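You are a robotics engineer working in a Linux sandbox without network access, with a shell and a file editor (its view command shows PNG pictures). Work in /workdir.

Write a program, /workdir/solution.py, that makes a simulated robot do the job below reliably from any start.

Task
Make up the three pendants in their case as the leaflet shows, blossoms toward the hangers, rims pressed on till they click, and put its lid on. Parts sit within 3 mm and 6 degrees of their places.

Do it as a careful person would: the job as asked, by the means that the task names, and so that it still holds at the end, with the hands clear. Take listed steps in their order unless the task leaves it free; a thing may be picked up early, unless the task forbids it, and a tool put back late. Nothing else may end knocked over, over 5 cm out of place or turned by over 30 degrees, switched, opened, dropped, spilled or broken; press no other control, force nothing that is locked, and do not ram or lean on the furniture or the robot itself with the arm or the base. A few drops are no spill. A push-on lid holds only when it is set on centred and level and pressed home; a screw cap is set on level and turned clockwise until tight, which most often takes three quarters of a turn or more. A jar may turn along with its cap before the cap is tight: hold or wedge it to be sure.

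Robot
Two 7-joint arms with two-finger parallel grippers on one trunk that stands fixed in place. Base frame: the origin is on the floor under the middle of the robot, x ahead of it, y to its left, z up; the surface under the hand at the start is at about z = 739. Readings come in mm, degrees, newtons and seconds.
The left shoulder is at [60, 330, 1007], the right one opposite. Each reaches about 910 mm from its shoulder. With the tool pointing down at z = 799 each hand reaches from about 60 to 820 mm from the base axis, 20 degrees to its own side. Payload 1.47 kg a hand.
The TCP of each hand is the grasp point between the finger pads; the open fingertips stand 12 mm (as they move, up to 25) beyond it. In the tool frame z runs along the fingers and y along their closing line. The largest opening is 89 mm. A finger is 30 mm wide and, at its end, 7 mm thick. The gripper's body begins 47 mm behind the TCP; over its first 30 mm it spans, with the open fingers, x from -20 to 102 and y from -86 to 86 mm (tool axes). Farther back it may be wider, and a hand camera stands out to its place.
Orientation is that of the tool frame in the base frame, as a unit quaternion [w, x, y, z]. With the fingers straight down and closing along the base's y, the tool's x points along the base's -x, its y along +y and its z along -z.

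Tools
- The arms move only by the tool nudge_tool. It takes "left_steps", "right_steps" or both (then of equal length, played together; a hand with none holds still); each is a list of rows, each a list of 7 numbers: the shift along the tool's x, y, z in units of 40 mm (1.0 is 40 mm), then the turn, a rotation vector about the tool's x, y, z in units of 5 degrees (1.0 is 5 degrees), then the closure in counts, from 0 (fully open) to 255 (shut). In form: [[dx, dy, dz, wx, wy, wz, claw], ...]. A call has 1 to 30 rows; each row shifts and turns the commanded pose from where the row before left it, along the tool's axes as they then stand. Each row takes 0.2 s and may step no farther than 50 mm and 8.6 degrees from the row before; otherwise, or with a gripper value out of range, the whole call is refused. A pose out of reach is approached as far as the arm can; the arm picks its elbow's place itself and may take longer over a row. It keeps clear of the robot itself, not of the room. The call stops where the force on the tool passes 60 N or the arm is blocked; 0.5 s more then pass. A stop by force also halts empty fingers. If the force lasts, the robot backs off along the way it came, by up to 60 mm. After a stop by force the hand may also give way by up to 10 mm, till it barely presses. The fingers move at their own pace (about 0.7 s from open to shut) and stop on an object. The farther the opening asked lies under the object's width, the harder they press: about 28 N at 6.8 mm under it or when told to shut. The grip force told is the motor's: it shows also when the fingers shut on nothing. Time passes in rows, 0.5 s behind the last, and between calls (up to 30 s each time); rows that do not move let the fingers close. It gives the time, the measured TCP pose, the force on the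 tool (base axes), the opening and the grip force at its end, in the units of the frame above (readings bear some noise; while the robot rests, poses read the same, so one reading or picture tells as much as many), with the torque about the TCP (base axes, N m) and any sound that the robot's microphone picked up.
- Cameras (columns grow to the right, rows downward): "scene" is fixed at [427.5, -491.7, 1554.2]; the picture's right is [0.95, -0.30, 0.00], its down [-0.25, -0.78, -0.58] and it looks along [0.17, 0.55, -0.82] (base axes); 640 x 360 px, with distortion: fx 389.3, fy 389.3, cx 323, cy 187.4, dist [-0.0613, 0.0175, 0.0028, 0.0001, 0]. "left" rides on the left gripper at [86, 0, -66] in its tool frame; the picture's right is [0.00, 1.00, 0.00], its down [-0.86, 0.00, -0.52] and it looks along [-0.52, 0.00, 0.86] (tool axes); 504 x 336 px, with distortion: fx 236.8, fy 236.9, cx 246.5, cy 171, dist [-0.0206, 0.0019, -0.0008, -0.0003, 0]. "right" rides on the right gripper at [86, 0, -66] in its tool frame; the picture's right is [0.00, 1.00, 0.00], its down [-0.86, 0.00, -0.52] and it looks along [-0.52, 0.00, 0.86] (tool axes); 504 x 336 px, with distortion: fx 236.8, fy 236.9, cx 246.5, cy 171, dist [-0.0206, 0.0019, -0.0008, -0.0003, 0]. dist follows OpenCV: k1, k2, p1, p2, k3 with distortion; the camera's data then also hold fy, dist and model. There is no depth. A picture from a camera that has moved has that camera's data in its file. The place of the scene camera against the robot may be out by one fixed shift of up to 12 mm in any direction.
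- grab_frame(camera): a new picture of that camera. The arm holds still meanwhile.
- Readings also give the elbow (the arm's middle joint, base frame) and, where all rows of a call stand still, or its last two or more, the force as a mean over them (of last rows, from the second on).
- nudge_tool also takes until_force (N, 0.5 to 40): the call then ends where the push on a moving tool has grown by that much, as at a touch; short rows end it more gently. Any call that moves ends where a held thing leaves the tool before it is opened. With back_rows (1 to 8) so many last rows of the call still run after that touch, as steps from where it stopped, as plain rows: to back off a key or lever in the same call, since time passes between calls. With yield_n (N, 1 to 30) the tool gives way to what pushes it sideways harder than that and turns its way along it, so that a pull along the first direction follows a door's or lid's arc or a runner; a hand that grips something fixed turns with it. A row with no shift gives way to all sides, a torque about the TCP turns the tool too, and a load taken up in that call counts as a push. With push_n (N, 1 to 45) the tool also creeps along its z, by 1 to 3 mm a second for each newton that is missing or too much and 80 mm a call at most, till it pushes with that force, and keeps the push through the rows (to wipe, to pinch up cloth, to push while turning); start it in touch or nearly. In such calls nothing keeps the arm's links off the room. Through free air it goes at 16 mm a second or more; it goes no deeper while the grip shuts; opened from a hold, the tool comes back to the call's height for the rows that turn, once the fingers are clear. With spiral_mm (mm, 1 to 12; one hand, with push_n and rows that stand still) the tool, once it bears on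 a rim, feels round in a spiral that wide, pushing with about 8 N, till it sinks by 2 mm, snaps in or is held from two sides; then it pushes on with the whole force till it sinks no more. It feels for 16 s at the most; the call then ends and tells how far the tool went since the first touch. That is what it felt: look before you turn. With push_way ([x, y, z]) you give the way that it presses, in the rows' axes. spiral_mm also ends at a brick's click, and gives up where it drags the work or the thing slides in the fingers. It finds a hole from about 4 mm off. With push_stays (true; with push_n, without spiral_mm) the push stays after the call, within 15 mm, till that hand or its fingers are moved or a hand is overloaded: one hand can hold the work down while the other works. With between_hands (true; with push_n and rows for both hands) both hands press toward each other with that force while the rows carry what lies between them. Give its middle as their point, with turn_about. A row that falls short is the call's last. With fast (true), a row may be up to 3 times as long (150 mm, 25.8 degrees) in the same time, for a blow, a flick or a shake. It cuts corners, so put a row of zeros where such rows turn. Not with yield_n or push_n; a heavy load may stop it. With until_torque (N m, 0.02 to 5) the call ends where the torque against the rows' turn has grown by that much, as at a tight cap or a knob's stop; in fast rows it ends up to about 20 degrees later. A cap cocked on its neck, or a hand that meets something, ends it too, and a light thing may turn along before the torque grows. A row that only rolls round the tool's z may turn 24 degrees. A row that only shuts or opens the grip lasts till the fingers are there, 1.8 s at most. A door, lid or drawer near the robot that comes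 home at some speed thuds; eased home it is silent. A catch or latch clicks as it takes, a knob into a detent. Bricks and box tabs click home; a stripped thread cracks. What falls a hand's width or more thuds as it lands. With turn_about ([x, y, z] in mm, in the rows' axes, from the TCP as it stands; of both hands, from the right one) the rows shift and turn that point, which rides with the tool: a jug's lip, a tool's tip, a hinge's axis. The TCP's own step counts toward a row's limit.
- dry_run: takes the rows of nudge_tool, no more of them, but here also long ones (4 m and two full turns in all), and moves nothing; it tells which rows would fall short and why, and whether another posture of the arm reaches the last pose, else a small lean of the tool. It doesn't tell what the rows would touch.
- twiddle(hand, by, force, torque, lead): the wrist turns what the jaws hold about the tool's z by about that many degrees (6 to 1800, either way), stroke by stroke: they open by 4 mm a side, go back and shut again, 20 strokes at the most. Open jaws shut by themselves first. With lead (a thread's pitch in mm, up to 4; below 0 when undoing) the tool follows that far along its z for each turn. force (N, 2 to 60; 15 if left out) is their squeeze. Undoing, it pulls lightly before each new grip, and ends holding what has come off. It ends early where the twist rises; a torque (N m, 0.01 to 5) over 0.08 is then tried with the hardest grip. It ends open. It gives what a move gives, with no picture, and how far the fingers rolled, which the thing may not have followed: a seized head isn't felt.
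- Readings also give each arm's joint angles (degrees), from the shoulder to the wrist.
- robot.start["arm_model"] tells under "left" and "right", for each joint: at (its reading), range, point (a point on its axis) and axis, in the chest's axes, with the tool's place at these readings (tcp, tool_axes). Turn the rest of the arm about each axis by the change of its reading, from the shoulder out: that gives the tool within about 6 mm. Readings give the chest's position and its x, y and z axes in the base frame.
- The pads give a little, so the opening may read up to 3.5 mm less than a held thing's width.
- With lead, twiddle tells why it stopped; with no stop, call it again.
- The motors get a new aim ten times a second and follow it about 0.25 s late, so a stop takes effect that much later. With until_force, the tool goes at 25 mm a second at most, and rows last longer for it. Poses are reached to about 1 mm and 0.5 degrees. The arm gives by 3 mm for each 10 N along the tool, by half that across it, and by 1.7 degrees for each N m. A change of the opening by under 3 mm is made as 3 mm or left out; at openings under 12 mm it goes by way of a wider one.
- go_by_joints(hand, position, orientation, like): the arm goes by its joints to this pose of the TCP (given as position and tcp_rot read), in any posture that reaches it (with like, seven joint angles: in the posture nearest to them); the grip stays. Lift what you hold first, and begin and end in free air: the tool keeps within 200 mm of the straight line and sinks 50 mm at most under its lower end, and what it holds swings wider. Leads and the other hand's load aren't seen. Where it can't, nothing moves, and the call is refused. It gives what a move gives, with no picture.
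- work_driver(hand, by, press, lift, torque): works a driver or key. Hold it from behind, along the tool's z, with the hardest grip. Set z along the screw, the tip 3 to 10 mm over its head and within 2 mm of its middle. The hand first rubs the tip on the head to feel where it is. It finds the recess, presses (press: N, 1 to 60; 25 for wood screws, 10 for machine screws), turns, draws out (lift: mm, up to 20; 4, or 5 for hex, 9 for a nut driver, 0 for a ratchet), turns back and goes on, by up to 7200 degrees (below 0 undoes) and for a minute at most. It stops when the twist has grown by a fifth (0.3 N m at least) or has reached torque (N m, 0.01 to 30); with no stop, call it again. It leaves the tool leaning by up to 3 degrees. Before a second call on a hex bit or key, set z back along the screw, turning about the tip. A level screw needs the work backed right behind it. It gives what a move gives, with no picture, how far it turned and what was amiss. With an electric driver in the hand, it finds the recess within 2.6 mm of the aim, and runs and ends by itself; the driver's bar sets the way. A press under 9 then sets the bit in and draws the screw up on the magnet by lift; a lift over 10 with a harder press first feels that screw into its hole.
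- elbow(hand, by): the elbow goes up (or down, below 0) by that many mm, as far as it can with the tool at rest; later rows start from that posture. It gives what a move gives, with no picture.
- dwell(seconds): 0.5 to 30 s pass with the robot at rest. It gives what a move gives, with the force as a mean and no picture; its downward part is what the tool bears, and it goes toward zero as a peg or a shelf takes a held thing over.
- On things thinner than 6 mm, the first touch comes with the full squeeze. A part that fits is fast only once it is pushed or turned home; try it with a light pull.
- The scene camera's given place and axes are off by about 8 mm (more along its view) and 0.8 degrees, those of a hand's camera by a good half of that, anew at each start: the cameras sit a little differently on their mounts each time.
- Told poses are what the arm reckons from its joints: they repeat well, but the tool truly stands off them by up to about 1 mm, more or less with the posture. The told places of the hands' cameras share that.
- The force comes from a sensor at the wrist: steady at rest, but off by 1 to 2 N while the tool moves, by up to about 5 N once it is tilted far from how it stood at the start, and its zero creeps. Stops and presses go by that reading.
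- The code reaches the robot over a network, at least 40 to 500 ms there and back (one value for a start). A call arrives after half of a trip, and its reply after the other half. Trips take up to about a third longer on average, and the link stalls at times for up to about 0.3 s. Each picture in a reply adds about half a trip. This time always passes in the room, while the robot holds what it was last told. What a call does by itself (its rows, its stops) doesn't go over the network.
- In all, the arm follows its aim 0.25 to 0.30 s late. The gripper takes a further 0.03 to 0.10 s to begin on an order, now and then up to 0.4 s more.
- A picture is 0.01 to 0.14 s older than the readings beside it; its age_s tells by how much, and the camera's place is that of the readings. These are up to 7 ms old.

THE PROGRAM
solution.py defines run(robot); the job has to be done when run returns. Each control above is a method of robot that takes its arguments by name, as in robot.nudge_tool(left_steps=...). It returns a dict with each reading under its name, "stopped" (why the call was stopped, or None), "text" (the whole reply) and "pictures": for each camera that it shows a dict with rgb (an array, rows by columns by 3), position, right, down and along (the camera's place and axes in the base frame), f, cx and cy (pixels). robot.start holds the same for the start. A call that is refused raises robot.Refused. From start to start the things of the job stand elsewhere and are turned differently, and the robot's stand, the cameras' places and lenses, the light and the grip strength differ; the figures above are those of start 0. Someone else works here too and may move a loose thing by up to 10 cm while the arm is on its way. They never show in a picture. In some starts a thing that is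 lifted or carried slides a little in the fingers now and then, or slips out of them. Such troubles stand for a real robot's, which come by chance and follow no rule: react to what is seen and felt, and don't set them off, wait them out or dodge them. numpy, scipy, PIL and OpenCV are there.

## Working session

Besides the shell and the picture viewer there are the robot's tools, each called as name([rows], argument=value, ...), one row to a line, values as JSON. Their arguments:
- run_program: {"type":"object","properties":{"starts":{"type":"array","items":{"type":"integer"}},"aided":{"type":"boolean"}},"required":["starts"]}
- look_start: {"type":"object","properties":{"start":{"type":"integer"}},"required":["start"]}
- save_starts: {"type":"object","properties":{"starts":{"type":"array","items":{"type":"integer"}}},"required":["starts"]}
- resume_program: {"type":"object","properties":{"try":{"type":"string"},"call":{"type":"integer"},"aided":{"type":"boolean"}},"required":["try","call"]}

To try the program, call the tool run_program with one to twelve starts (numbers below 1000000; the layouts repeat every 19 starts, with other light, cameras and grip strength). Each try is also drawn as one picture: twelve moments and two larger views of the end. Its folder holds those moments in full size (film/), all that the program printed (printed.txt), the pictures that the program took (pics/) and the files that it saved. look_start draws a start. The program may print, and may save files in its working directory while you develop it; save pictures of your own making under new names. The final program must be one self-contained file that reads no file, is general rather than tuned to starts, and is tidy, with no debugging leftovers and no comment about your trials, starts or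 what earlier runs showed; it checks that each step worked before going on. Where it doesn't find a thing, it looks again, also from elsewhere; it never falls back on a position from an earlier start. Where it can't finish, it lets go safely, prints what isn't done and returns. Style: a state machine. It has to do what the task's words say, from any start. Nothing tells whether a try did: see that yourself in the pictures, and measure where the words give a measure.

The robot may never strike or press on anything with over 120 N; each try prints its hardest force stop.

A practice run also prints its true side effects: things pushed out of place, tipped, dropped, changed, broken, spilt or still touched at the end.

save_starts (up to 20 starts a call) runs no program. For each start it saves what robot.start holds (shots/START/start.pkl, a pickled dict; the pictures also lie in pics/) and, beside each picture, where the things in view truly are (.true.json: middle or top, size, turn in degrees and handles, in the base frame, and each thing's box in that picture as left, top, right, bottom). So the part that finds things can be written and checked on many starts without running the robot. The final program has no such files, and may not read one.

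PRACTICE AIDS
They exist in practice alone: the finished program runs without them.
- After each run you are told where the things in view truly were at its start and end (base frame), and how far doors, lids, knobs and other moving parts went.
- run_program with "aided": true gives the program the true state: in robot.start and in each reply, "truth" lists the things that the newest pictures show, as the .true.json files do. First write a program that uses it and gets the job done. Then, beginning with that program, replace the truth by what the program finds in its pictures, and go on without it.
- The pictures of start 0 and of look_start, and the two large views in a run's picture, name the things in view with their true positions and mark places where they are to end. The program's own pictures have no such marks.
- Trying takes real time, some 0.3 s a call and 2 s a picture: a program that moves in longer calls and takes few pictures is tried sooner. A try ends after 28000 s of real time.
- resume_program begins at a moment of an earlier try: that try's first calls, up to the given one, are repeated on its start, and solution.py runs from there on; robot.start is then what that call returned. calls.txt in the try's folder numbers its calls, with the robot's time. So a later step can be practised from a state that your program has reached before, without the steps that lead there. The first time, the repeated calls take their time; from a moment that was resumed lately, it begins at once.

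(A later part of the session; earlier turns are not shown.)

```bash
cd /workdir; sed -n 1001,1440p solution.py
```

```text
    def part(self, kind, form):
        return next(part for part in self.parts if (part.kind, part.form) == (kind, form))

    def seat(self, thing):
        x, y = POCKETS.get(thing.form, (0, 0))
        return self.case @ Pose(np.array([x, y, SEAT[thing.kind]]) * self.scale)

    def edges(self, thing, seated=False, marks=True):
        return scaled(thing.edges(seated, marks), self.scale)

    def body(self, thing, pose):
        """Points whose hull encloses the thing."""
        return pose(thing.outline.grown(0.5).prism(0, thing.top) * self.scale)

    def placed_bodies(self):
        return [self.body(part, self.seat(part)) for part in self.parts if part.done]

    def gap(self, points, pose, outline, top=-np.inf):
        """How far points are clear of an upright solid."""
        local = pose.inverse(points) / self.scale
        return np.maximum(outline.distance(local[..., :2]), local[..., 2] - top) * self.scale

    def solids(self, without=()):
        """Pose, outline and height of everything known that stands on the table."""
        def eye(setting):
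            return Pose([0, (setting.outline.b + EYE_OFFSET) * self.scale, 0])
        found = []
        if "case" not in without:
            found += [(self.case, PLINTH, PLINTH_TOP), (self.case, FELT, FELT_TOP)]
            for setting in self.parts[:3]:
                found += [(self.seat(setting), SHAPES[setting.form].grown(MAT_BORDER), FENCE_TOP),
                          (self.seat(setting) @ eye(setting), EYE_HOLE, PIN_TOP)]
        for thing in self.things:
            pose = self.seat(thing) if thing.done else thing.pose
            if pose and thing not in without and not (thing.done and "case" in without):
                found.append((pose, thing.outline, thing.top))
                if thing.kind == "lid":
                    found.append((pose, KNOB.grown(4), KNOB_TOP))
                elif thing.kind == "setting":
                    found.append((pose @ eye(thing), EYE, EYE_TOP))
        return found

    def room(self, places, without=()):
        """How far places on the table are from the nearest known thing."""
        gaps = [self.gap(places, pose, outline, np.inf) for pose, outline, _ in self.solids(without)]
        return np.min(gaps, 0)

    def on_table(self, pose):
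        return Pose.level([*pose.p[:2], self.z], pose.yaw)

    def lies_flat(self, pose):
        return pose.tilt < 5 and pose.p[2] < self.z + 2.5

    def in_seat(self, thing, pose):
        """For a rim that has clicked, it is enough to be seen near its seat."""
        off = self.seat(thing).inverse @ pose
        any_way = thing.kind in ("rim", "lid") or str(thing) == "round glass"  # that one is turned later
        turn = wrap(off.yaw, thing.period or 1e-6) if any_way else off.yaw
        errors = [length(off.p[:2]), -off.p[2], off.p[2], abs(turn), off.tilt]
        clicked = thing.kind == "rim" and thing.home
        return (errors < np.array(self.LEEWAY[thing.kind]) * (1.6 if clicked else 1)).all()

    def settled(self, thing, pose):
        """The pose, with height and tilt made exact if the thing lies on the table or down in its seat."""
        seat = self.seat(thing)
        if self.in_seat(thing, pose.turned(seat.yaw - pose.yaw)):
            return self.on_table(pose).at_z(seat.p[2])
        return self.on_table(pose) if self.lies_flat(pose) else pose

    def crowding(self, points, without=()):
        """A cost for points that come near a known thing, and more if they enter it."""
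        gaps = np.array([self.gap(points, *solid).min() for solid in self.solids(without)])
        return (np.maximum(7 - gaps, 0) ** 2 / 4 + 20 * np.maximum(1 - gaps, 0)).sum()

    def hazard(self, points):
        """A cost for points that pass low over unknown things."""
        gaps = self.clutter.query(points[points[:, 2] < self.z + 108, :2])[0]
        return 12 * (1 - gaps.min(initial=16) / 16)

    def note_clutter(self, cells):
        cells = at_height(cells, self.z)
        self.clutter = cKDTree(cells[self.room(cells) > 22, :2])

    def nearest_views(self, views, point, count=3):
        seeing = [view for view in views if view.plan(point[None, None], 60.0)[1][0, 0] > 0]
        return sorted(seeing, key=lambda view: length(view.camera.p - point))[:count]

    def read_marks(self, thing, pose, views):
        """How well the eye, flower or beads show that this face of a part has, and the pose
        turned to suit. A face without a mark gets what the other face's mark has to beat."""
        shape, turn = SHAPES.get(thing.form), 0
        if thing.kind == "setting":
            edges = scaled(eye_edges(shape, thing.overturned), self.scale)
            score, turn = read_eye(edges, pose, views, thing.period)
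            score *= 0.7 if thing.overturned else 1  # that model fits an upright eye fairly well, too
        elif thing.kind == "glass" and not thing.overturned:
            score, turn = read_flower(shape, pose, self.scale, views, thing.period)
        elif thing.kind == "rim" and not thing.overturned:
            score = read_beads(shape, pose, self.scale, views)
        else:
            score = 0.15
        return score, pose.turned(turn)

    def locate(self, thing, pose, views, radius, slack, seated=False):
        """Search for a thing near a pose and fit it; slack is as for fit."""
        edges, turn = self.edges(thing, seated), slack[3] * thing.has_heading
        step = 0.5 if thing is self.lid else 2.0
        _, pose = search(edges, pose, views, radius, 0.7, np.arange(-turn, turn + 0.1, step))
        return fit(edges, pose, views, (*slack[:3], turn), (1.5, 1, 1))

    def find_rose(self, pose, views):
        """The round glass, however it is turned, by its flower alone."""
        edges = scaled(rose_edges(), self.scale)
        _, pose = search(edges, pose, views, 2.1, 0.7, range(0, 360, 2))
        return fit(edges, pose, views, (1, 0.5, 0, 3), (1.5, 1, 1))

    def identify(self, place, views, radius):
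        """For each part, how well it explains what lies at a place, and its pose if so."""
        parts = [replace(part, overturned=False) for part in self.parts]
        found, shown = [], {"setting": 0.0, "glass": 0.0}
        for part in parts:
            edges = self.edges(part, marks=False)
            _, pose = search(edges, Pose(place), views, radius, 0.8, np.arange(0, part.period or 1, 8))
            score, pose = fit(edges, pose, views, (3, 0.3, 0, 10 if part.period else 0), (1.5, 1, 1))
            found.append((score, pose))
        for kind in shown:
            i = max((i for i, part in enumerate(parts) if part.kind == kind), key=lambda i: found[i][0])
            shown[kind], pose = self.read_marks(parts[i], found[i][1], views)
            found[i] = found[i][0], pose
        flower, eye = np.clip(shown["glass"] / 0.4, 0, 1), np.clip(shown["setting"] / 0.15 - 0.8, 0, 1)
        trust = {"glass": 0.3 + 0.7 * flower, "setting": (0.8 + 0.3 * eye) * (1 - 0.5 * flower),
                 "rim": (1.2 - 0.4 * eye) * (1 - 0.5 * flower)}
        return [(score * trust[part.kind], pose) for part, (score, pose) in zip(parts, found)]

    def can_lie(self, thing, pose):
        """Whether a thing could lie at this pose: on something, and not inside of it."""
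        rings = (0, -6, -12) if thing.kind in ("setting", "glass") else (0, -2)
        xy = np.vstack([thing.outline.grown(d).sample(3.0)[0] for d in rings])

        def gap(height):
            points = pose(at_height(xy, height) * self.scale)
            return min(points[:, 2].min() - self.z - 2,
                       *(self.gap(points, *solid).min() for solid in self.solids([thing])))
        return gap(0.0) < 3.5 and gap(5.0 + thing.wall_bottom) > -1.5

    def read_face(self, thing, rough, views, flat):
        """Fit a thing with either face up. Gives a score, the pose and whether it lies upside down."""
        is_lid, readings = thing is self.lid, []
        give = (0.3, 0) if flat else (3, 10)
        for overturned in [False] if is_lid else [False, True]:
            face = replace(thing, overturned=overturned)
            pose = self.on_table(rough) if flat else rough @ Pose([0, 0, -face.wall_bottom])
            _, pose = fit(self.edges(face, is_lid, False), pose, views, (3, *give, 10 * bool(face.period)))
            readings.append((*self.read_marks(face, pose, views), face))
        mark, pose, face = best(readings)
        score, pose = fit(self.edges(face, is_lid), pose, views, (1, *give, 5 * face.has_heading), (1.5, 1))
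        likely = 0.87 if face.overturned else 0.5 + mark if face.kind == "rim" else 1
        score *= credit(pose.R) * likely * (1.1 if flat else 1)
        return score * self.can_lie(face, pose), pose, face.overturned

    def hunt(self, thing, around, views, random):
        """Search for a thing in any attitude around a pose; gives what read_face gives."""
        edges = self.edges(replace(thing, overturned=False), thing is self.lid, False)
        beads = bead_line(SHAPES[thing.form], 26) * self.scale if thing.kind == "rim" else np.empty((0, 3))
        poses = roam(edges, beads, self.on_table(around), views, 80, 38, random)
        return best([self.read_face(thing, pose, views, False) for pose in poses]
                    + [self.read_face(thing, pose, views, True) for pose in poses if pose.p[2] < self.z + 8])

    def find_case(self, views):
        """Tells whether the case was found in a survey's views."""
        found = [(0.0, None)]
        for pose in TableMap(views, self.z).cases():
            outline = pose(FELT.prism(FELT_TOP, FELT_TOP))[None]
            seeing = sorted(views, key=lambda view: -view.plan(outline, 62.0)[1].sum())[:2]
            for turn in (0, 180):
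                fits = [sight_case(pose.turned(turn), view, 40) for view in seeing]
                found.append((np.mean([score for score, _ in fits]), best(fits)[1]))
        score, pose = best(found)
        if score > 0.35:
            self.case = self.on_table(pose)
        return score > 0.35

    def find_things(self, views):
        """Find the lid and the parts that lie on the bare table in a survey's views."""
        chart, found = TableMap(views, self.z), [(0.25, None)]
        for pose in filter(None, chart.lids() + [self.lid.pose and self.on_table(self.lid.pose)]):
            near = self.nearest_views(views, pose.p)
            if near and length(pose.p - self.case.p) > 60:
                edges = self.edges(self.lid)
                _, pose = search(edges, pose, near, 12, 1.5, np.arange(-5, 5.1, 1))
                found.append(fit(edges, pose, near, (5, 0.5, 0, 3)))
        self.lid.pose = best(found)[1]
        loose, readings = [i for i, part in enumerate(self.parts) if not part.done], []
        places = [place for place in chart.rings() if self.gap(place, self.case, PLINTH, np.inf) > 8]
        for place in places[:len(loose) + 6 if loose else 0]:
            near = self.nearest_views(views, place)
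            if near:
                readings.append(self.identify(place, near, 6.4))
        for i in loose:
            self.parts[i].pose = None
        scores = np.array([[reading[i][0] for i in loose] for reading in readings])
        for row, column in zip(*linear_sum_assignment(-scores.reshape(len(readings), len(loose)))):
            part = self.parts[loose[column]]
            if scores[row, column] > (0.45 if part.last else 0.25):
                part.pose = readings[row][loose[column]][1]
        self.note_clutter(chart.clutter())
        for part in self.parts:
            if part.pose and part.last and not part.done:  # it may have fallen on its other face
                part.pose, part.last = None, part.pose


# ------------------------------------------------------------------ planning

@dataclass
class Plan:
    """grip is the tool's pose in the thing's frame. The thing goes to its seat, turned by
    turn, or, if spot is given, first to that pose on the table, or is turned over there."""
    arm: Arm
    grip: Pose
    width: float
    turn: float = 0.0
    spot: Pose = None
    turn_over: bool = False


class Planner:
    """Chooses the arm and the grip."""
    SPARE_OPENING = 9.0
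    LOW_PITCH = 60
    PITCHES = (0, -10, 10, -18, 18, 25, 32, 39, 45)

    def __init__(self, table, arms, random):
        self.table, self.arms, self.random = table, arms, random

    def floor(self, thing, grip):
        """How high over the thing's underside the open fingers come to rest."""
        over_eye = thing.kind == "setting" and abs(wrap(grip.yaw, 180)) < 60
        return (LID_TOP if thing.kind == "lid" else EYE_TOP * over_eye) * self.table.scale

    def grips(self, thing, pitches, heights, any_side):
        """Ways to hold a thing: a cost, the tool's pose in its frame, and the width between the pads.

        heights: how far over its underside the fingers' lowest corner may stand.
        """
        across = thing.kind == "setting" or thing.form == "oval"
        step = 90 if across or thing.form == "square" else 15
        for yaw in range(90, 450, 180 if across and not any_side else step):
            width = thing.handle.width(yaw + 90) * self.table.scale
            eye_hidden = str(thing) == "round setting" and yaw == 90 and not any_side
            price = 30 * eye_hidden + 4 * across * (abs(wrap(yaw, 180)) < 70)
            for pitch in pitches:
                grip = Pose.tool([0, 0, 0], yaw, pitch)
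                edge = np.interp(abs(pitch), [0, 10, 25, 45], [0, 6, 11.5, 15])
                middle = grip([-np.sign(pitch) * edge, 0, fingertip(width)])
                grip = grip.moved(at_height(-middle[:2], -lowest_tip(grip, width)))
                lowest = self.floor(thing, grip) + (2.5 if thing.kind == "lid" else 0.6)
                for height in {max(height, lowest) for height in heights}:
                    shallow = (height - lowest) ** 2 / 2 * any_side
                    yield price + abs(pitch) / 8 + shallow, grip.raised(height), width

    def cost(self, arm, tool, width, without):
        """What speaks against standing at this pose with the fingers around a thing."""
        overreach, roll = max(arm.overreach(tool), arm.overreach(tool.raised(50))), abs(arm.roll(tool))
        if overreach > 0 or roll > 160:
            return np.inf
        points = tool(hand_points(width + self.SPARE_OPENING))
        heights = points[:, 2] - self.table.z
        low = 5 * max(20 - heights[48:].min(), 0) + 30 * max(-0.5 - heights.min(), 0)
        points = np.r_[points, tool(hand_points(width)[:48:6])]
        return (max(overreach + 30, 0) / 10 + roll / 100 + max(roll - 120, 0) / 8 + low + tool.tilt / 20
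                + self.table.crowding(points, without) + self.table.hazard(points))

    def picks(self, thing, pose, grips):
        """The plans for taking a thing at this pose, with their costs, cheapest first.

        After repeated setbacks the costs are blurred, so that other grips get their turn.
        """
        spread = np.clip(3 * (thing.setbacks - 1), 0, 9)
        found = [(price + self.cost(arm, pose @ grip, width, [thing]) + self.random.uniform(0, spread),
                  Plan(arm, grip, width)) for price, grip, width in grips for arm in self.arms]
        return sorted((entry for entry in found if entry[0] < np.inf), key=lambda entry: entry[0])

    def righting(self, thing, pose):
        """The cheapest way to turn a part over where it lies.

        The arm needs it well out and straight ahead of the hand; a setting's eye has to swing upward.
        """
        found = [(-np.inf, None)]
        for _, grip, width in self.grips(thing, [self.LOW_PITCH], [0.8], thing.kind != "setting"):
            first = pose @ grip
            second = Pose.tool(pose.p + [0, 0, 19], first.yaw, self.LOW_PITCH - 90) @ Pose([12, 0, -21])
            for arm in self.arms:
                aside = abs(wrap(first.yaw - arm.outward(pose.p)))
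                far_out = length((pose.p - arm.shoulder)[:2]) > 500 + aside * 1.5
                if far_out and aside < 45 and (thing.kind != "setting" or grip.yaw > 0):
                    cost = aside / 10 + sum(self.cost(arm, tool, width, [thing]) for tool in (first, second))
                    found.append((-cost, Plan(arm, grip, width, spot=pose, turn_over=True)))
        score, plan = best(found)
        return -score, plan

    def direct(self, thing, pose):
        """The cheapest way from this pose straight to the seat, with its cost."""
        if thing.overturned:
            return self.righting(thing, pose)
        turns = range(0, 360, thing.period or 30) if thing.kind in ("rim", "lid") else [0]
        grips = self.grips(thing, self.PITCHES if thing.kind == "lid" else [0], [FENCE_TOP + 0.2], False)
        seat, found = self.table.seat(thing), [(-np.inf, None)]
        for cost, plan in self.picks(thing, pose, grips):
            if cost < -best(found)[0]:
                for turn in turns:
                    placing = self.cost(plan.arm, seat.turned(turn) @ plan.grip, plan.width, [thing, "case"])
                    found.append((-cost - placing, replace(plan, turn=turn)))
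        score, plan = best(found)
        return -score, plan

    def free_spots(self, thing):
        """Places on the bare table, with nothing unknown between them and the case, and their costs."""
        table = self.table
        spots = at_height(grid(np.arange(380, 720, 25), np.arange(-300, 301, 25)), table.z).reshape(-1, 3)
        ways = np.linspace(table.case.p, spots, 20)[..., :2]
        room = np.minimum(table.room(spots, [thing]), table.clutter.query(ways)[0].min(0)) - thing.outline.a
        costs = np.maximum(45 - room, 0) / 4 + 3 * np.maximum(12 - room, 0)
        costs += length(spots - thing.pose.p) / 60
        return [(costs[i], spots[i]) for i in np.argsort(costs)[:100]]

    def fetch(self, thing):
        """The cheapest way to a spot on the table from which the thing can go on."""
        heights = [0.8] if self.table.lies_flat(thing.pose) else [1.5, 3.3, 5.2]
        picks = self.picks(thing, thing.pose, self.grips(thing, self.PITCHES, heights, True))
        found = [(-np.inf, None)]
        for (cost, plan), (price, place) in product(picks[:1], self.free_spots(thing)):
            for roll in (0, -35, 35, -70, 70, -105, 105, -140, 140):
                spot = Pose.level(place, plan.arm.outward(place) + roll - plan.grip.yaw)
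                total = cost + price
                if total + 3 < -best(found)[0]:
                    total += self.cost(plan.arm, spot @ plan.grip, plan.width, [thing])
                if total + 3 < -best(found)[0]:
                    total += min(self.direct(thing, spot)[0], 100 - abs(roll) / 10)
                    found.append((-total, Plan(plan.arm, plan.grip, plan.width, spot=spot)))
        score, plan = best(found)
        return -score, plan

    def choose(self, thing):
        """What does not lie flat and handy on the table is first put there."""
        cost, plan = self.direct(thing, thing.pose) if self.table.lies_flat(thing.pose) else (np.inf, None)
        if cost > 20:
            other_cost, other = self.fetch(thing)
            if other_cost + 12 < cost:
                plan = other
        if plan is None:
            raise Setback(f"the {thing} is out of reach")
        return plan


# --------------------------------------------------------- the state machine

class State(enum.Enum):
    SURVEY = enum.auto()
    CALIBRATE = enum.auto()
    FIND = enum.auto()
    CHOOSE = enum.auto()
    LOOK = enum.auto()
    PICK = enum.auto()
    SET_DOWN = enum.auto()
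    TURN_OVER = enum.auto()
    AIM = enum.auto()
    INSERT = enum.auto()
    PRESS = enum.auto()
    CHECK = enum.auto()
    ALIGN = enum.auto()
    RECOVER = enum.auto()
    HUNT = enum.auto()
    FINISH = enum.auto()
    END = enum.auto()


class Job:
    """Each state is a method of that name, which gives the next state or raises a Setback."""
    MOST_SETBACKS, MOST_ROUNDS = 24, 120
    LOOK_OPENING = 66.0
    ROUGH_TABLE_HEIGHT = 739.0
    # Views for the survey: the TCP's x, its y toward the arm's own side, and the pitch.
    SURVEY = ((370, 340, 15), (540, 340, 15), (710, 340, 24), (710, 110, 24), (540, 110, 15), (370, 110, 15))
    # Views for the calibration: wrist roll, pitch, and the case's middle in the tool frame.
    CALIBRATION = ((0, 0, (20, 0, 130)), (0, 0, (10, 45, 72)), (0, 0, (10, -45, 72)),
                   (0, 28, (0, 0, 100)), (60, 0, (25, 0, 72)), (120, 0, (25, 0, 72)),
                   (120, -22, (10, 0, 80)), (-60, 20, (10, 0, 100)), (-120, 0, (25, 0, 72)),
                   (-120, -22, (10, 0, 80)))
    # How far over its seat a thing first meets what it goes into.
    ENTRY = {"setting": 4.0, "glass": 4.8, "rim": 4.2, "lid": 6.6}
    # How far over its seat a thing may stand in the fingers once it has gone in.
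    PROUD = {"setting": 2.0, "glass": 3.2, "rim": 2.9, "lid": 2.4}

    def __init__(self, robot):
        self.robot, readings = robot, dict(robot.start)
        self.arms = [Arm(robot, name, readings) for name in ("left", "right")]
        self.table, self.random = Table(self.ROUGH_TABLE_HEIGHT), np.random.default_rng(0)
        self.planner = Planner(self.table, self.arms, self.random)
        self.sightings = {arm: [] for arm in self.arms}
        self.calibrated = self.surveyed = self.rose_upright = False
        self.views, self.setbacks = [], []
        self.rounds = self.vain_hunts = 0
        self.thing = self.plan = self.held = self.goal = self.aligned_for = None

    def run(self):
        state = State.SURVEY
        while state is not State.END:
            try:
                state = getattr(self, state.name.lower())()
            except (Setback, self.robot.Refused) as setback:
                print(f"{state.name.lower()}: {setback}")
                self.setbacks.append(setback)
                hopeless = state is State.FINISH or len(self.setbacks) > self.MOST_SETBACKS + 3
                state = State.END if hopeless else State.RECOVER
        undone = [str(thing) for thing in self.table.things if not thing.done]
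        undone += [] if self.rose_upright else ["the round blossom toward its hanger"]
        print("Not done: " + ", ".join(undone) if undone else "The pendants are made up and the lid is on.")

    # ---- moves that several states use

    def park(self, arm):
        """Up, and out of the other arm's way. Where the joints find no way, go part of it straight."""
        place = np.array([330, 470 * arm.side, self.table.z + 240])
        goal = Pose.tool(place, arm.outward(place))
        arm.claw = arm.counts(self.LOOK_OPENING)
        if arm.pose.p[2] < self.table.z + 180:
            arm.move(arm.in_reach(arm.aim.at_z(self.table.z + 190)), leeway=60.0)
        for _ in range(3):
            if length(arm.pose.p - place) < 20:
                return
            try:
                arm.swing(goal)
            except self.robot.Refused:
                way = arm.line(arm.aim, goal, 10.0)
                arm.move(arm.in_reach(way[len(way) // 2]), leeway=50.0)

    def take_turn(self, arm):
        for other in self.arms:
            if other is not arm or arm.contorted:
```

```bash
cd /workdir; sed -n 1441,1870p solution.py
```

```text
                self.park(other)
        self.arm = arm

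    def take_nearest(self, place):
        self.take_turn(min(self.arms, key=lambda arm: length(arm.shoulder - place) - 60 * (arm is self.arm)))
        self.arm.claw = self.arm.counts(self.LOOK_OPENING)
        return self.arm

    def travel(self, goal):
        """Up, across and down again, no higher than what lies between demands."""
        table, arm, options = self.table, self.arm, []
        points = hand_points(arm.opening if self.held else max(arm.opening, self.LOOK_OPENING))
        if self.held:
            points = np.r_[points, table.body(self.thing, self.held)]
        footprint = cKDTree(np.r_[arm.aim(points), goal(points)][:, :2])
        for height in (20, 45, 60, 115, 160):
            ends = [arm.in_reach(pose.raised(max(table.z + height - pose(points)[:, 2].min(), 0)))
                    for pose in (arm.aim, goal)]
            swept = np.vstack([pose(points) for pose in arm.line(*ends, 12.0)])
            risk = (table.crowding(swept, [self.thing] if self.held else [])
                    + table.hazard(swept[footprint.query(swept[:, :2])[0] > 20]))
            options.append((-risk - height / 40, ends))
        arm.move(*best(options)[1], goal, step=30.0 if self.held else 45.0, leeway=20.0)

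    def lookout(self, tool, point, height):
        """A pose over tool, with the fingertips this high, from which the camera looks down on a point."""
        pose = tool.raised(height - lowest_tip(tool, self.LOOK_OPENING))
        off = at_height((point - pose([86, 0, -66]))[:2], 0)
        return self.arm.in_reach(pose.moved(off * max(1 - 52 / length(off), 0)))

    def look_from(self, *poses):
        self.arm.move(*map(self.arm.in_reach, poses), leeway=50.0)
        return self.arm.look()

    def look_twice(self, middle):
        return [self.look_from(middle @ Pose([0, side, 0])) for side in (-32, 32)]

    def refind_case(self, views, hidden_by=(), covered=False):
        """Bring the case's pose up to date from close views; tells whether they show it.

        If the lid may have it covered, it is found by the pendants in it.
        """
        table, found = self.table, []
        edges = scaled(pendant_edges() if covered else case_edges(), table.scale)
        hidden = list(hidden_by) + ([] if covered else table.placed_bodies())
        for radius, step, turns in ((0, 1.0, [0]), (10, 1.0, range(-5, 6)), (104, 1.6, [0])):
            _, pose = search(edges, table.case.at_z(table.z), views, radius, step, turns, hidden_by)
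            score, pose = fit(edges, pose, views, (3, 0 if covered else 0.5, 0, 2), hidden_by=hidden)
            found.append((score - 0.06 * len(found), score, pose))
        rating, score, pose = best(found)
        seen = (score if covered else rating) > 0.27
        if seen:
            table.case = pose
        return seen

    def refind_held(self, view):
        """Measure how the thing sits in the fingers; tells whether it shows there plainly.

        It slides down them more readily than sideways.
        """
        thing, table, expected, found = self.thing, self.table, view.tool @ self.held, []
        radius = 6.3 if thing is table.lid else 1.4
        for slid in np.arange(0, 8, 1.5):
            score, pose = table.locate(thing, expected.raised(-slid), [view], radius, (1, 0.3, 0.5, 6))
            aside = length((pose.p - expected.p)[:2]) / radius
            found.append((score - 0.015 * slid - 0.08 * aside ** 2, score, pose))
        _, score, pose = best(found)
        if score > 0.2:
            self.held = view.tool.inverse @ pose
        return score > 0.2

    def close_fingers(self, tool, tries):
        """At this pose. If they slide over the thing, try lower; if they catch what it lies in, higher."""
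        arm, width = self.arm, self.plan.width
        for _ in range(tries):
            arm.move(tool)
            arm.grip(0)
            excess = arm.opening - width
            if abs(excess) < 2.5:
                return
            arm.grip(width + Planner.SPARE_OPENING)
            tool = tool.moved(self.thing.pose.R[:, 2] * np.sign(excess))
        raise Setback(f"the fingers did not close on the {self.thing}")

    def release(self):
        arm, self.held = self.arm, None
        arm.grip(arm.opening + 8)
        arm.lift(24)

    def is_home(self):
        """A rim is home once it was heard to click, the lid once it was felt to go right down."""
        for arm in self.arms:
            self.thing.home |= self.thing.kind == "rim" and "snap" in arm.heard
            arm.heard = ""
        return self.thing.home or self.thing.kind in ("setting", "glass")

    def accept(self):
        """The thing has been seen in its seat: it is done if it is home."""
        self.thing.last = Pose(self.thing.pose.p)
        self.thing.done = self.is_home()
        return State.PRESS if self.thing.kind == "rim" and not self.thing.done else State.CHOOSE

    # ---- states

    def survey(self):
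        """Pictures of the whole table, each time from slightly different places."""
        shift = at_height(self.random.uniform(-25, 25, 2), 0) * bool(self.setbacks)
        table, self.views = self.table, []
        for arm in self.arms:
            self.take_turn(arm)
            self.park(arm)
            arm.claw = arm.counts(0)
            for x, y, pitch in self.SURVEY:
                place = np.array([x, y * arm.side, table.z + 175]) + shift
                self.views.append(self.look_from(Pose.tool(place, 180, pitch)))
        if self.calibrated and self.refind_case(table.nearest_views(self.views, table.case.p)):
            return State.FIND
        if not table.find_case(self.views):
            raise Missing("the case was not found")
        return State.FIND if self.calibrated else State.CALIBRATE

    def calibrate(self):
        """See the case from all round with each camera; that also gives table height and scale."""
        table = self.table
        for arm in [arm for arm in self.arms[::-1] if not self.sightings[arm]]:
            self.take_turn(arm)
            arm.claw = arm.counts(0)
            series, middle = [], table.case([0, 0, FELT_TOP])
            for roll, pitch, where in self.CALIBRATION:
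                pose = Pose.tool(middle, arm.outward(middle) + roll * arm.side, pitch)
                pose = pose @ Pose(np.negative(where))
                view = self.look_from(*([] if series else [pose.at_z(table.z + 175)]), pose)
                score, pose = sight_case(table.case, view, 100)
                if score < 0.3 or length((pose.p - table.case.p)[:2]) > 28:
                    raise Missing("the case is not where it was")
                series.append((view, pose))
            self.sightings[arm] = series
        table.z, table.scale, error = calibrate(list(self.sightings.values()))
        if error > 1.0:
            self.sightings = {arm: [] for arm in self.arms}
            raise Missing("the views of the case disagree")
        self.calibrated = True
        view, _ = self.sightings[self.arm][-2]
        self.sightings.clear()
        table.case = table.case.at_z(table.z)
        self.refind_case([view])
        return State.FIND

    def find(self):
        self.table.find_things(self.views)
        self.surveyed = True
        return State.CHOOSE

    def choose(self):
        """First what has gone astray, then the next thing in the leaflet's order."""
        waiting = [thing for thing in self.table.things if not thing.done]
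        self.rounds += 1
        if not waiting or len(self.setbacks) >= self.MOST_SETBACKS or self.rounds > self.MOST_ROUNDS:
            return State.FINISH
        if not self.surveyed:
            return State.SURVEY
        astray = [t for t in waiting if t.last and not (t.pose and self.table.lies_flat(t.pose))]
        ready = astray or [t for t in waiting if t.kind == waiting[0].kind and t.pose]
        if not ready:
            raise Missing(f"the {waiting[0]} was not found")
        self.thing = ready[len(self.setbacks) // 3 % len(ready)]
        if not self.thing.pose:
            return State.HUNT
        if str(self.thing) in ("round rim", "lid") and not astray and self.aligned_for is not self.thing:
            return State.ALIGN
        self.plan = self.planner.choose(self.thing)
        return State.LOOK

    def look(self):
        """A close look at the thing, from over its grip."""
        table, thing, plan = self.table, self.thing, self.plan
        self.take_turn(plan.arm)
        self.arm.claw = self.arm.counts(self.LOOK_OPENING)
        top = table.body(thing, thing.pose)[:, 2].max()
        height = max(table.z + 55, top + (55 if thing is table.lid else 25))
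        over = self.lookout(thing.pose @ plan.grip, thing.pose.p, height)
        if plan.turn_over:
            self.park(self.arm)
            with suppress(self.robot.Refused):
                self.arm.swing(over.at_z(table.z + 190))
        self.travel(over)
        view, expected = self.arm.look(), thing.pose
        if not table.lies_flat(expected):
            score, pose = table.locate(thing, expected, [view], 2.1, (1.5, 0, 0, 2), thing is table.lid)
        elif thing is table.lid or thing.overturned:
            score, pose = table.locate(thing, expected, [view], 6.3, (3, 0.3, 0, 4))
        else:
            readings = table.identify(expected.p, [view], 4.8)
            score, pose = readings[table.parts.index(thing)]
            rival, seen, its_pose = best((s, part, p) for part, (s, p) in zip(table.parts, readings)
                                         if part is thing or not part.last)
            if seen is not thing and rival > 0.3 and not thing.last:
                thing.pose, seen.pose = seen.pose, its_pose
                return State.CHOOSE
            _, pose = table.locate(thing, pose, [view], 0.7, (1, 0.3, 0, 6))
        if score < 0.18:
            raise Setback(f"the {thing} is not where it was")
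        if thing.kind in ("rim", "lid"):
            turn = (expected.inverse @ pose).yaw
            pose = pose.turned(wrap(turn, thing.period or 1e-6) - turn)
        thing.pose = pose
        return State.PICK if abs(wrap(pose.yaw - expected.yaw)) < 15 else State.CHOOSE

    def pick(self):
        """On the bare table the height is found by touch, elsewhere the pictures tell it."""
        table, thing, plan, arm = self.table, self.thing, self.plan, self.arm
        tool, opening = thing.pose @ plan.grip, plan.width + Planner.SPARE_OPENING
        up, thing.last, thing.home = thing.pose.R[:, 2], thing.pose, False
        spare = lowest_tip(plan.grip, opening) - self.planner.floor(thing, plan.grip)
        arm.claw = arm.counts(opening)
        over = tool.moved(up * ((KNOB_TOP - LID_TOP if thing is table.lid else thing.top) + 4.5 - spare))
        arm.move(over.at_z(max(arm.aim.p[2] - 15, over.p[2])), over, step=20.0)
        flat = table.lies_flat(thing.pose)
        touched = arm.touch(tool.raised(-spare - 3.5) if flat else tool)
        error = (arm.pose.p - tool.p) @ up + spare * flat
        if error > 3.5:
            raise Setback(f"the fingers met something over the {thing}")
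        self.close_fingers(tool.moved(up * (error if flat else (error + 1) * touched)), 1 if flat else 3)
        self.held = arm.pose.inverse @ thing.pose
        self.held = self.held.moved([0, -self.held.p[1], 0])
        arm.move(arm.aim.moved(up * 6), arm.aim.moved(up * 6).raised(14), step=8.0)
        if plan.spot:
            return State.TURN_OVER if plan.turn_over else State.SET_DOWN
        self.refind_held(arm.look())
        return State.AIM

    def set_down(self):
        """Leave the thing on the table, where it can be taken with a better grip."""
        table, thing, arm, tool = self.table, self.thing, self.arm, self.plan.spot @ self.held.inverse
        self.travel(tool.raised(20))
        arm.move(tool.raised(12), step=10.0)
        arm.touch(tool.raised(-4))
        thing.last = table.on_table(arm.pose @ self.held)
        thing.pose = thing.last if table.lies_flat(thing.pose) and not thing.overturned else None
        self.release()
        return State.CHOOSE

    def turn_over(self):
        """Stand an overturned part on its edge, take it anew, and lay it down on its other face."""
        table, thing, plan, arm = self.table, self.thing, self.plan, self.arm
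        hand, yaw = Pose(-self.held([0, 0, thing.top - 4])), arm.aim.yaw
        radius = thing.outline.width(plan.grip.yaw) * table.scale / 2
        pitches = Planner.LOW_PITCH - np.arange(0, 91, 6)

        def tool(height, pitch):
            return Pose.tool(thing.pose.p + [0, 0, height], yaw, pitch) @ hand
        arm.move(*[tool(radius + 10, pitch) for pitch in pitches])
        arm.touch(tool(radius - 4, pitches[-1]), 2.5)
        arm.grip(arm.opening + 6)
        arm.move(*[tool(radius + 2, pitch) for pitch in pitches[::-1]], tool(radius - 2, pitches[0]))
        arm.grip(0)
        if abs(arm.opening - plan.width) > 6:
            raise Slip(f"the {thing} did not stay on its edge")
        arm.move(*[tool(radius + 8, pitch) for pitch in pitches[:-2]])
        arm.touch(tool(0, pitches[-3]))
        thing.pose = None
        self.release()
        return State.CHOOSE

    def aim(self):
        """Carry the thing to beside its seat, and see both in one picture."""
        table, thing, arm = self.table, self.thing, self.arm
        for _ in range(3):
            seat = table.seat(thing)
            tool = seat.turned(self.plan.turn) @ self.held.inverse
            hover = tool.raised(table.z + FELT_TOP + 32 - seat.p[2])
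            off = at_height((seat.p - hover([86, 0, -66]))[:2], 0)
            if thing is table.lid:
                way = rotation(z=hover.yaw) @ [1, 0, 0]
                self.travel(arm.in_reach(hover.moved(way * 85)))
            else:
                self.travel(arm.in_reach(hover.moved(off * (1 - 40 / length(off)))))
            view = arm.look()
            if not self.refind_held(view):
                raise Setback(f"the {thing} does not sit right in the fingers")
            hidden = [table.body(thing, view.tool @ self.held)]
            if not self.refind_case([view], hidden):
                raise Missing("the case is not where it was")
            if length(table.seat(thing).p - seat.p) < 10:
                break
        self.goal = table.seat(thing)
        if thing.kind in ("glass", "rim"):
            setting = table.part("setting", thing.form)
            edges = table.edges(setting, seated=True)
            _, pose = fit(edges, table.seat(setting), [view], (1, 0.1, 0, 2), (1.5, 1, 1), hidden)
            if length(pose.p - table.seat(setting).p) < 2:
                self.goal = Pose(pose.at_z(self.goal.p[2]).p, (pose if thing.period else self.goal).R)
        return State.INSERT

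    def insert(self):
        """Lower the thing by feel; if it lands on an edge, feel round until it goes in.

        The lid can drag the case along that way, so at first it is rather taken anew.
        """
        thing, arm = self.thing, self.arm
        tool = self.goal.turned(self.plan.turn) @ self.held.inverse
        over = tool.raised(self.ENTRY[thing.kind] + 3)

        def is_down():
            return arm.pose.p[2] < tool.p[2] + self.PROUD[thing.kind]
        arm.move(over.at_z(arm.aim.p[2]), over.raised(4), over, step=15.0)
        arm.touch(tool.raised(-4))
        arm.press(8)
        went_in, thing.tries = is_down(), thing.tries + 1
        if not went_in and (thing.kind != "lid" or thing.tries > 1):
            arm.feel_round()
        if thing.kind == "lid":
            if not is_down():
                raise Setback("the lid did not go down")
            arm.press(15)
            thing.home = True
        elif went_in and not self.is_home():
            arm.press(25)
        thing.last = self.goal
        self.release()
        return State.PRESS if went_in and not self.is_home() else State.CHECK

    def press(self):
        """Press a rim home with both fingertips, the second time more briskly."""
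        table, thing, arm = self.table, self.thing, self.arm
        yaw = arm.aim.yaw - wrap(arm.aim.yaw - table.case.yaw, 90) * bool(thing.period)
        opening = thing.outline.width(yaw - table.case.yaw + 90) * table.scale - 10
        tool = Pose.tool(thing.last([0, 0, thing.top * table.scale + fingertip(opening)]), yaw)
        for step in (2.0, 5.0):
            arm.claw = arm.counts(opening)
            arm.move(tool.raised(max(arm.aim.p[2] - tool.p[2], 10)), tool.raised(7), step=10.0)
            arm.touch(tool.raised(-4))
            arm.press(40, step)
            self.release()
            if self.is_home():
                return State.CHECK
        raise Setback(f"the {thing} did not click")

    def check(self):
        """See from two sides that the thing sits in its place in the case, which is measured anew."""
        table, thing, arm = self.table, self.thing, self.arm
        is_lid, arm.claw = thing is table.lid, arm.counts(self.LOOK_OPENING)
        height, radius, least = (95, 14, 0.48) if is_lid else (62, 2.8, 0.3)
        views = self.look_twice(self.lookout(arm.aim, thing.last.p, table.z + height))
        case_seen = self.refind_case(views, [] if is_lid else [table.body(thing, thing.last)], is_lid)
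        seat = table.seat(thing).turned(self.plan.turn)
        score, thing.pose = table.locate(thing, seat, views, radius, (2, 2, 3, 8), seated=True)
        if not case_seen or score < least or not table.in_seat(thing, thing.pose):
            raise Setback(f"the {thing} does not seem to sit in its place")
        return self.accept()

    def align(self):
        """The round glass is free to turn, even under its rim: the shut fingers on its dome turn it back."""
        table, glass = self.table, self.table.part("glass", "round")
        arm = self.take_nearest(table.case.p)
        for roll in (0, 20, -20, 40, -40, 0):
            tool = Pose.tool(table.case.p, arm.outward(table.case.p) + roll)
            over = self.lookout(tool, table.seat(glass).p, table.z + 62)
            arm.claw = arm.counts(self.LOOK_OPENING)
            self.travel(over)
            views = self.look_twice(over)
            if not self.refind_case(views):
                raise Missing("the case is not where it was")
            score, pose = table.find_rose(table.seat(glass), views)
            turn = wrap(table.case.yaw - pose.yaw)
            self.rose_upright = score > 0.3 and abs(turn) < 1.8
            if self.rose_upright:
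                break
            if score > 0.3:
                tool = Pose(pose([0, 0, glass.top * table.scale + fingertip(0)]), tool.R)
                arm.grip(0)
                arm.move(tool.raised(20), tool.raised(7), step=15.0)
                arm.touch(tool.raised(-4))
                arm.twist(np.clip(turn, -60, 60))
                arm.lift(24)
        if not (self.rose_upright or table.part("rim", "round").done):
            glass.done = False
        self.aligned_for = self.thing if glass.done else None
        return State.CHOOSE

    def recover(self):
        """Get clear. What is still held goes back on the table, what is not has to be looked for."""
        arm, thing, setback = self.arm, self.thing, self.setbacks[-1]
        self.aligned_for = None
        if isinstance(setback, Missing) or not (thing and thing.last):
            self.surveyed = False
        if self.held:
            thing.last = arm.pose @ self.held
            if arm.opening > 8 and not isinstance(setback, Slip):
                if not self.plan.spot:
                    self.plan.spot = thing.pose
                    arm.lift(24)
                    return State.SET_DOWN
                arm.touch(arm.aim.raised(self.table.z - thing.last.p[2]))
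        if thing and not thing.done:
            thing.pose, thing.setbacks = None, thing.setbacks + 1
        self.release()
        return State.CHOOSE

    def hunt(self):
        """Look from all round at the place where a thing was lost."""
        table, thing = self.table, self.thing
        around = thing.last.moved(at_height(self.random.uniform(-35, 35, 2), 0) * min(self.vain_hunts, 3))
        place = around.p
        arm, views = self.take_nearest(place), []
        tall = thing is table.lid or table.clutter.query(place[:2])[0] < 110
        for roll in np.array([-105, -35, 35, 105]) * np.copysign(1, -arm.roll(arm.aim)):
            tool = Pose.tool(place, arm.outward(place) + roll + self.random.uniform(-10, 10), 12)
            self.travel(self.lookout(tool, place, table.z + (110 if tall else 70)))
            views.append(arm.look())
        if table.gap(place, table.case, PLINTH, np.inf) < 30:
            self.refind_case(views, covered=thing is table.lid)
        score, pose, overturned = table.hunt(thing, around, views, self.random)
        if score < (0.3 if self.vain_hunts else 0.38):
            self.vain_hunts += 1
            raise Missing(f"the {thing} is not where it was lost")
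        self.vain_hunts = 0
        thing.pose, thing.overturned = table.settled(thing, pose), overturned
        return self.accept() if table.in_seat(thing, pose) and not overturned else State.CHOOSE

    def finish(self):
        for arm in self.arms:
            self.park(arm)
        return State.END


def run(robot):
    Job(robot).run()
```

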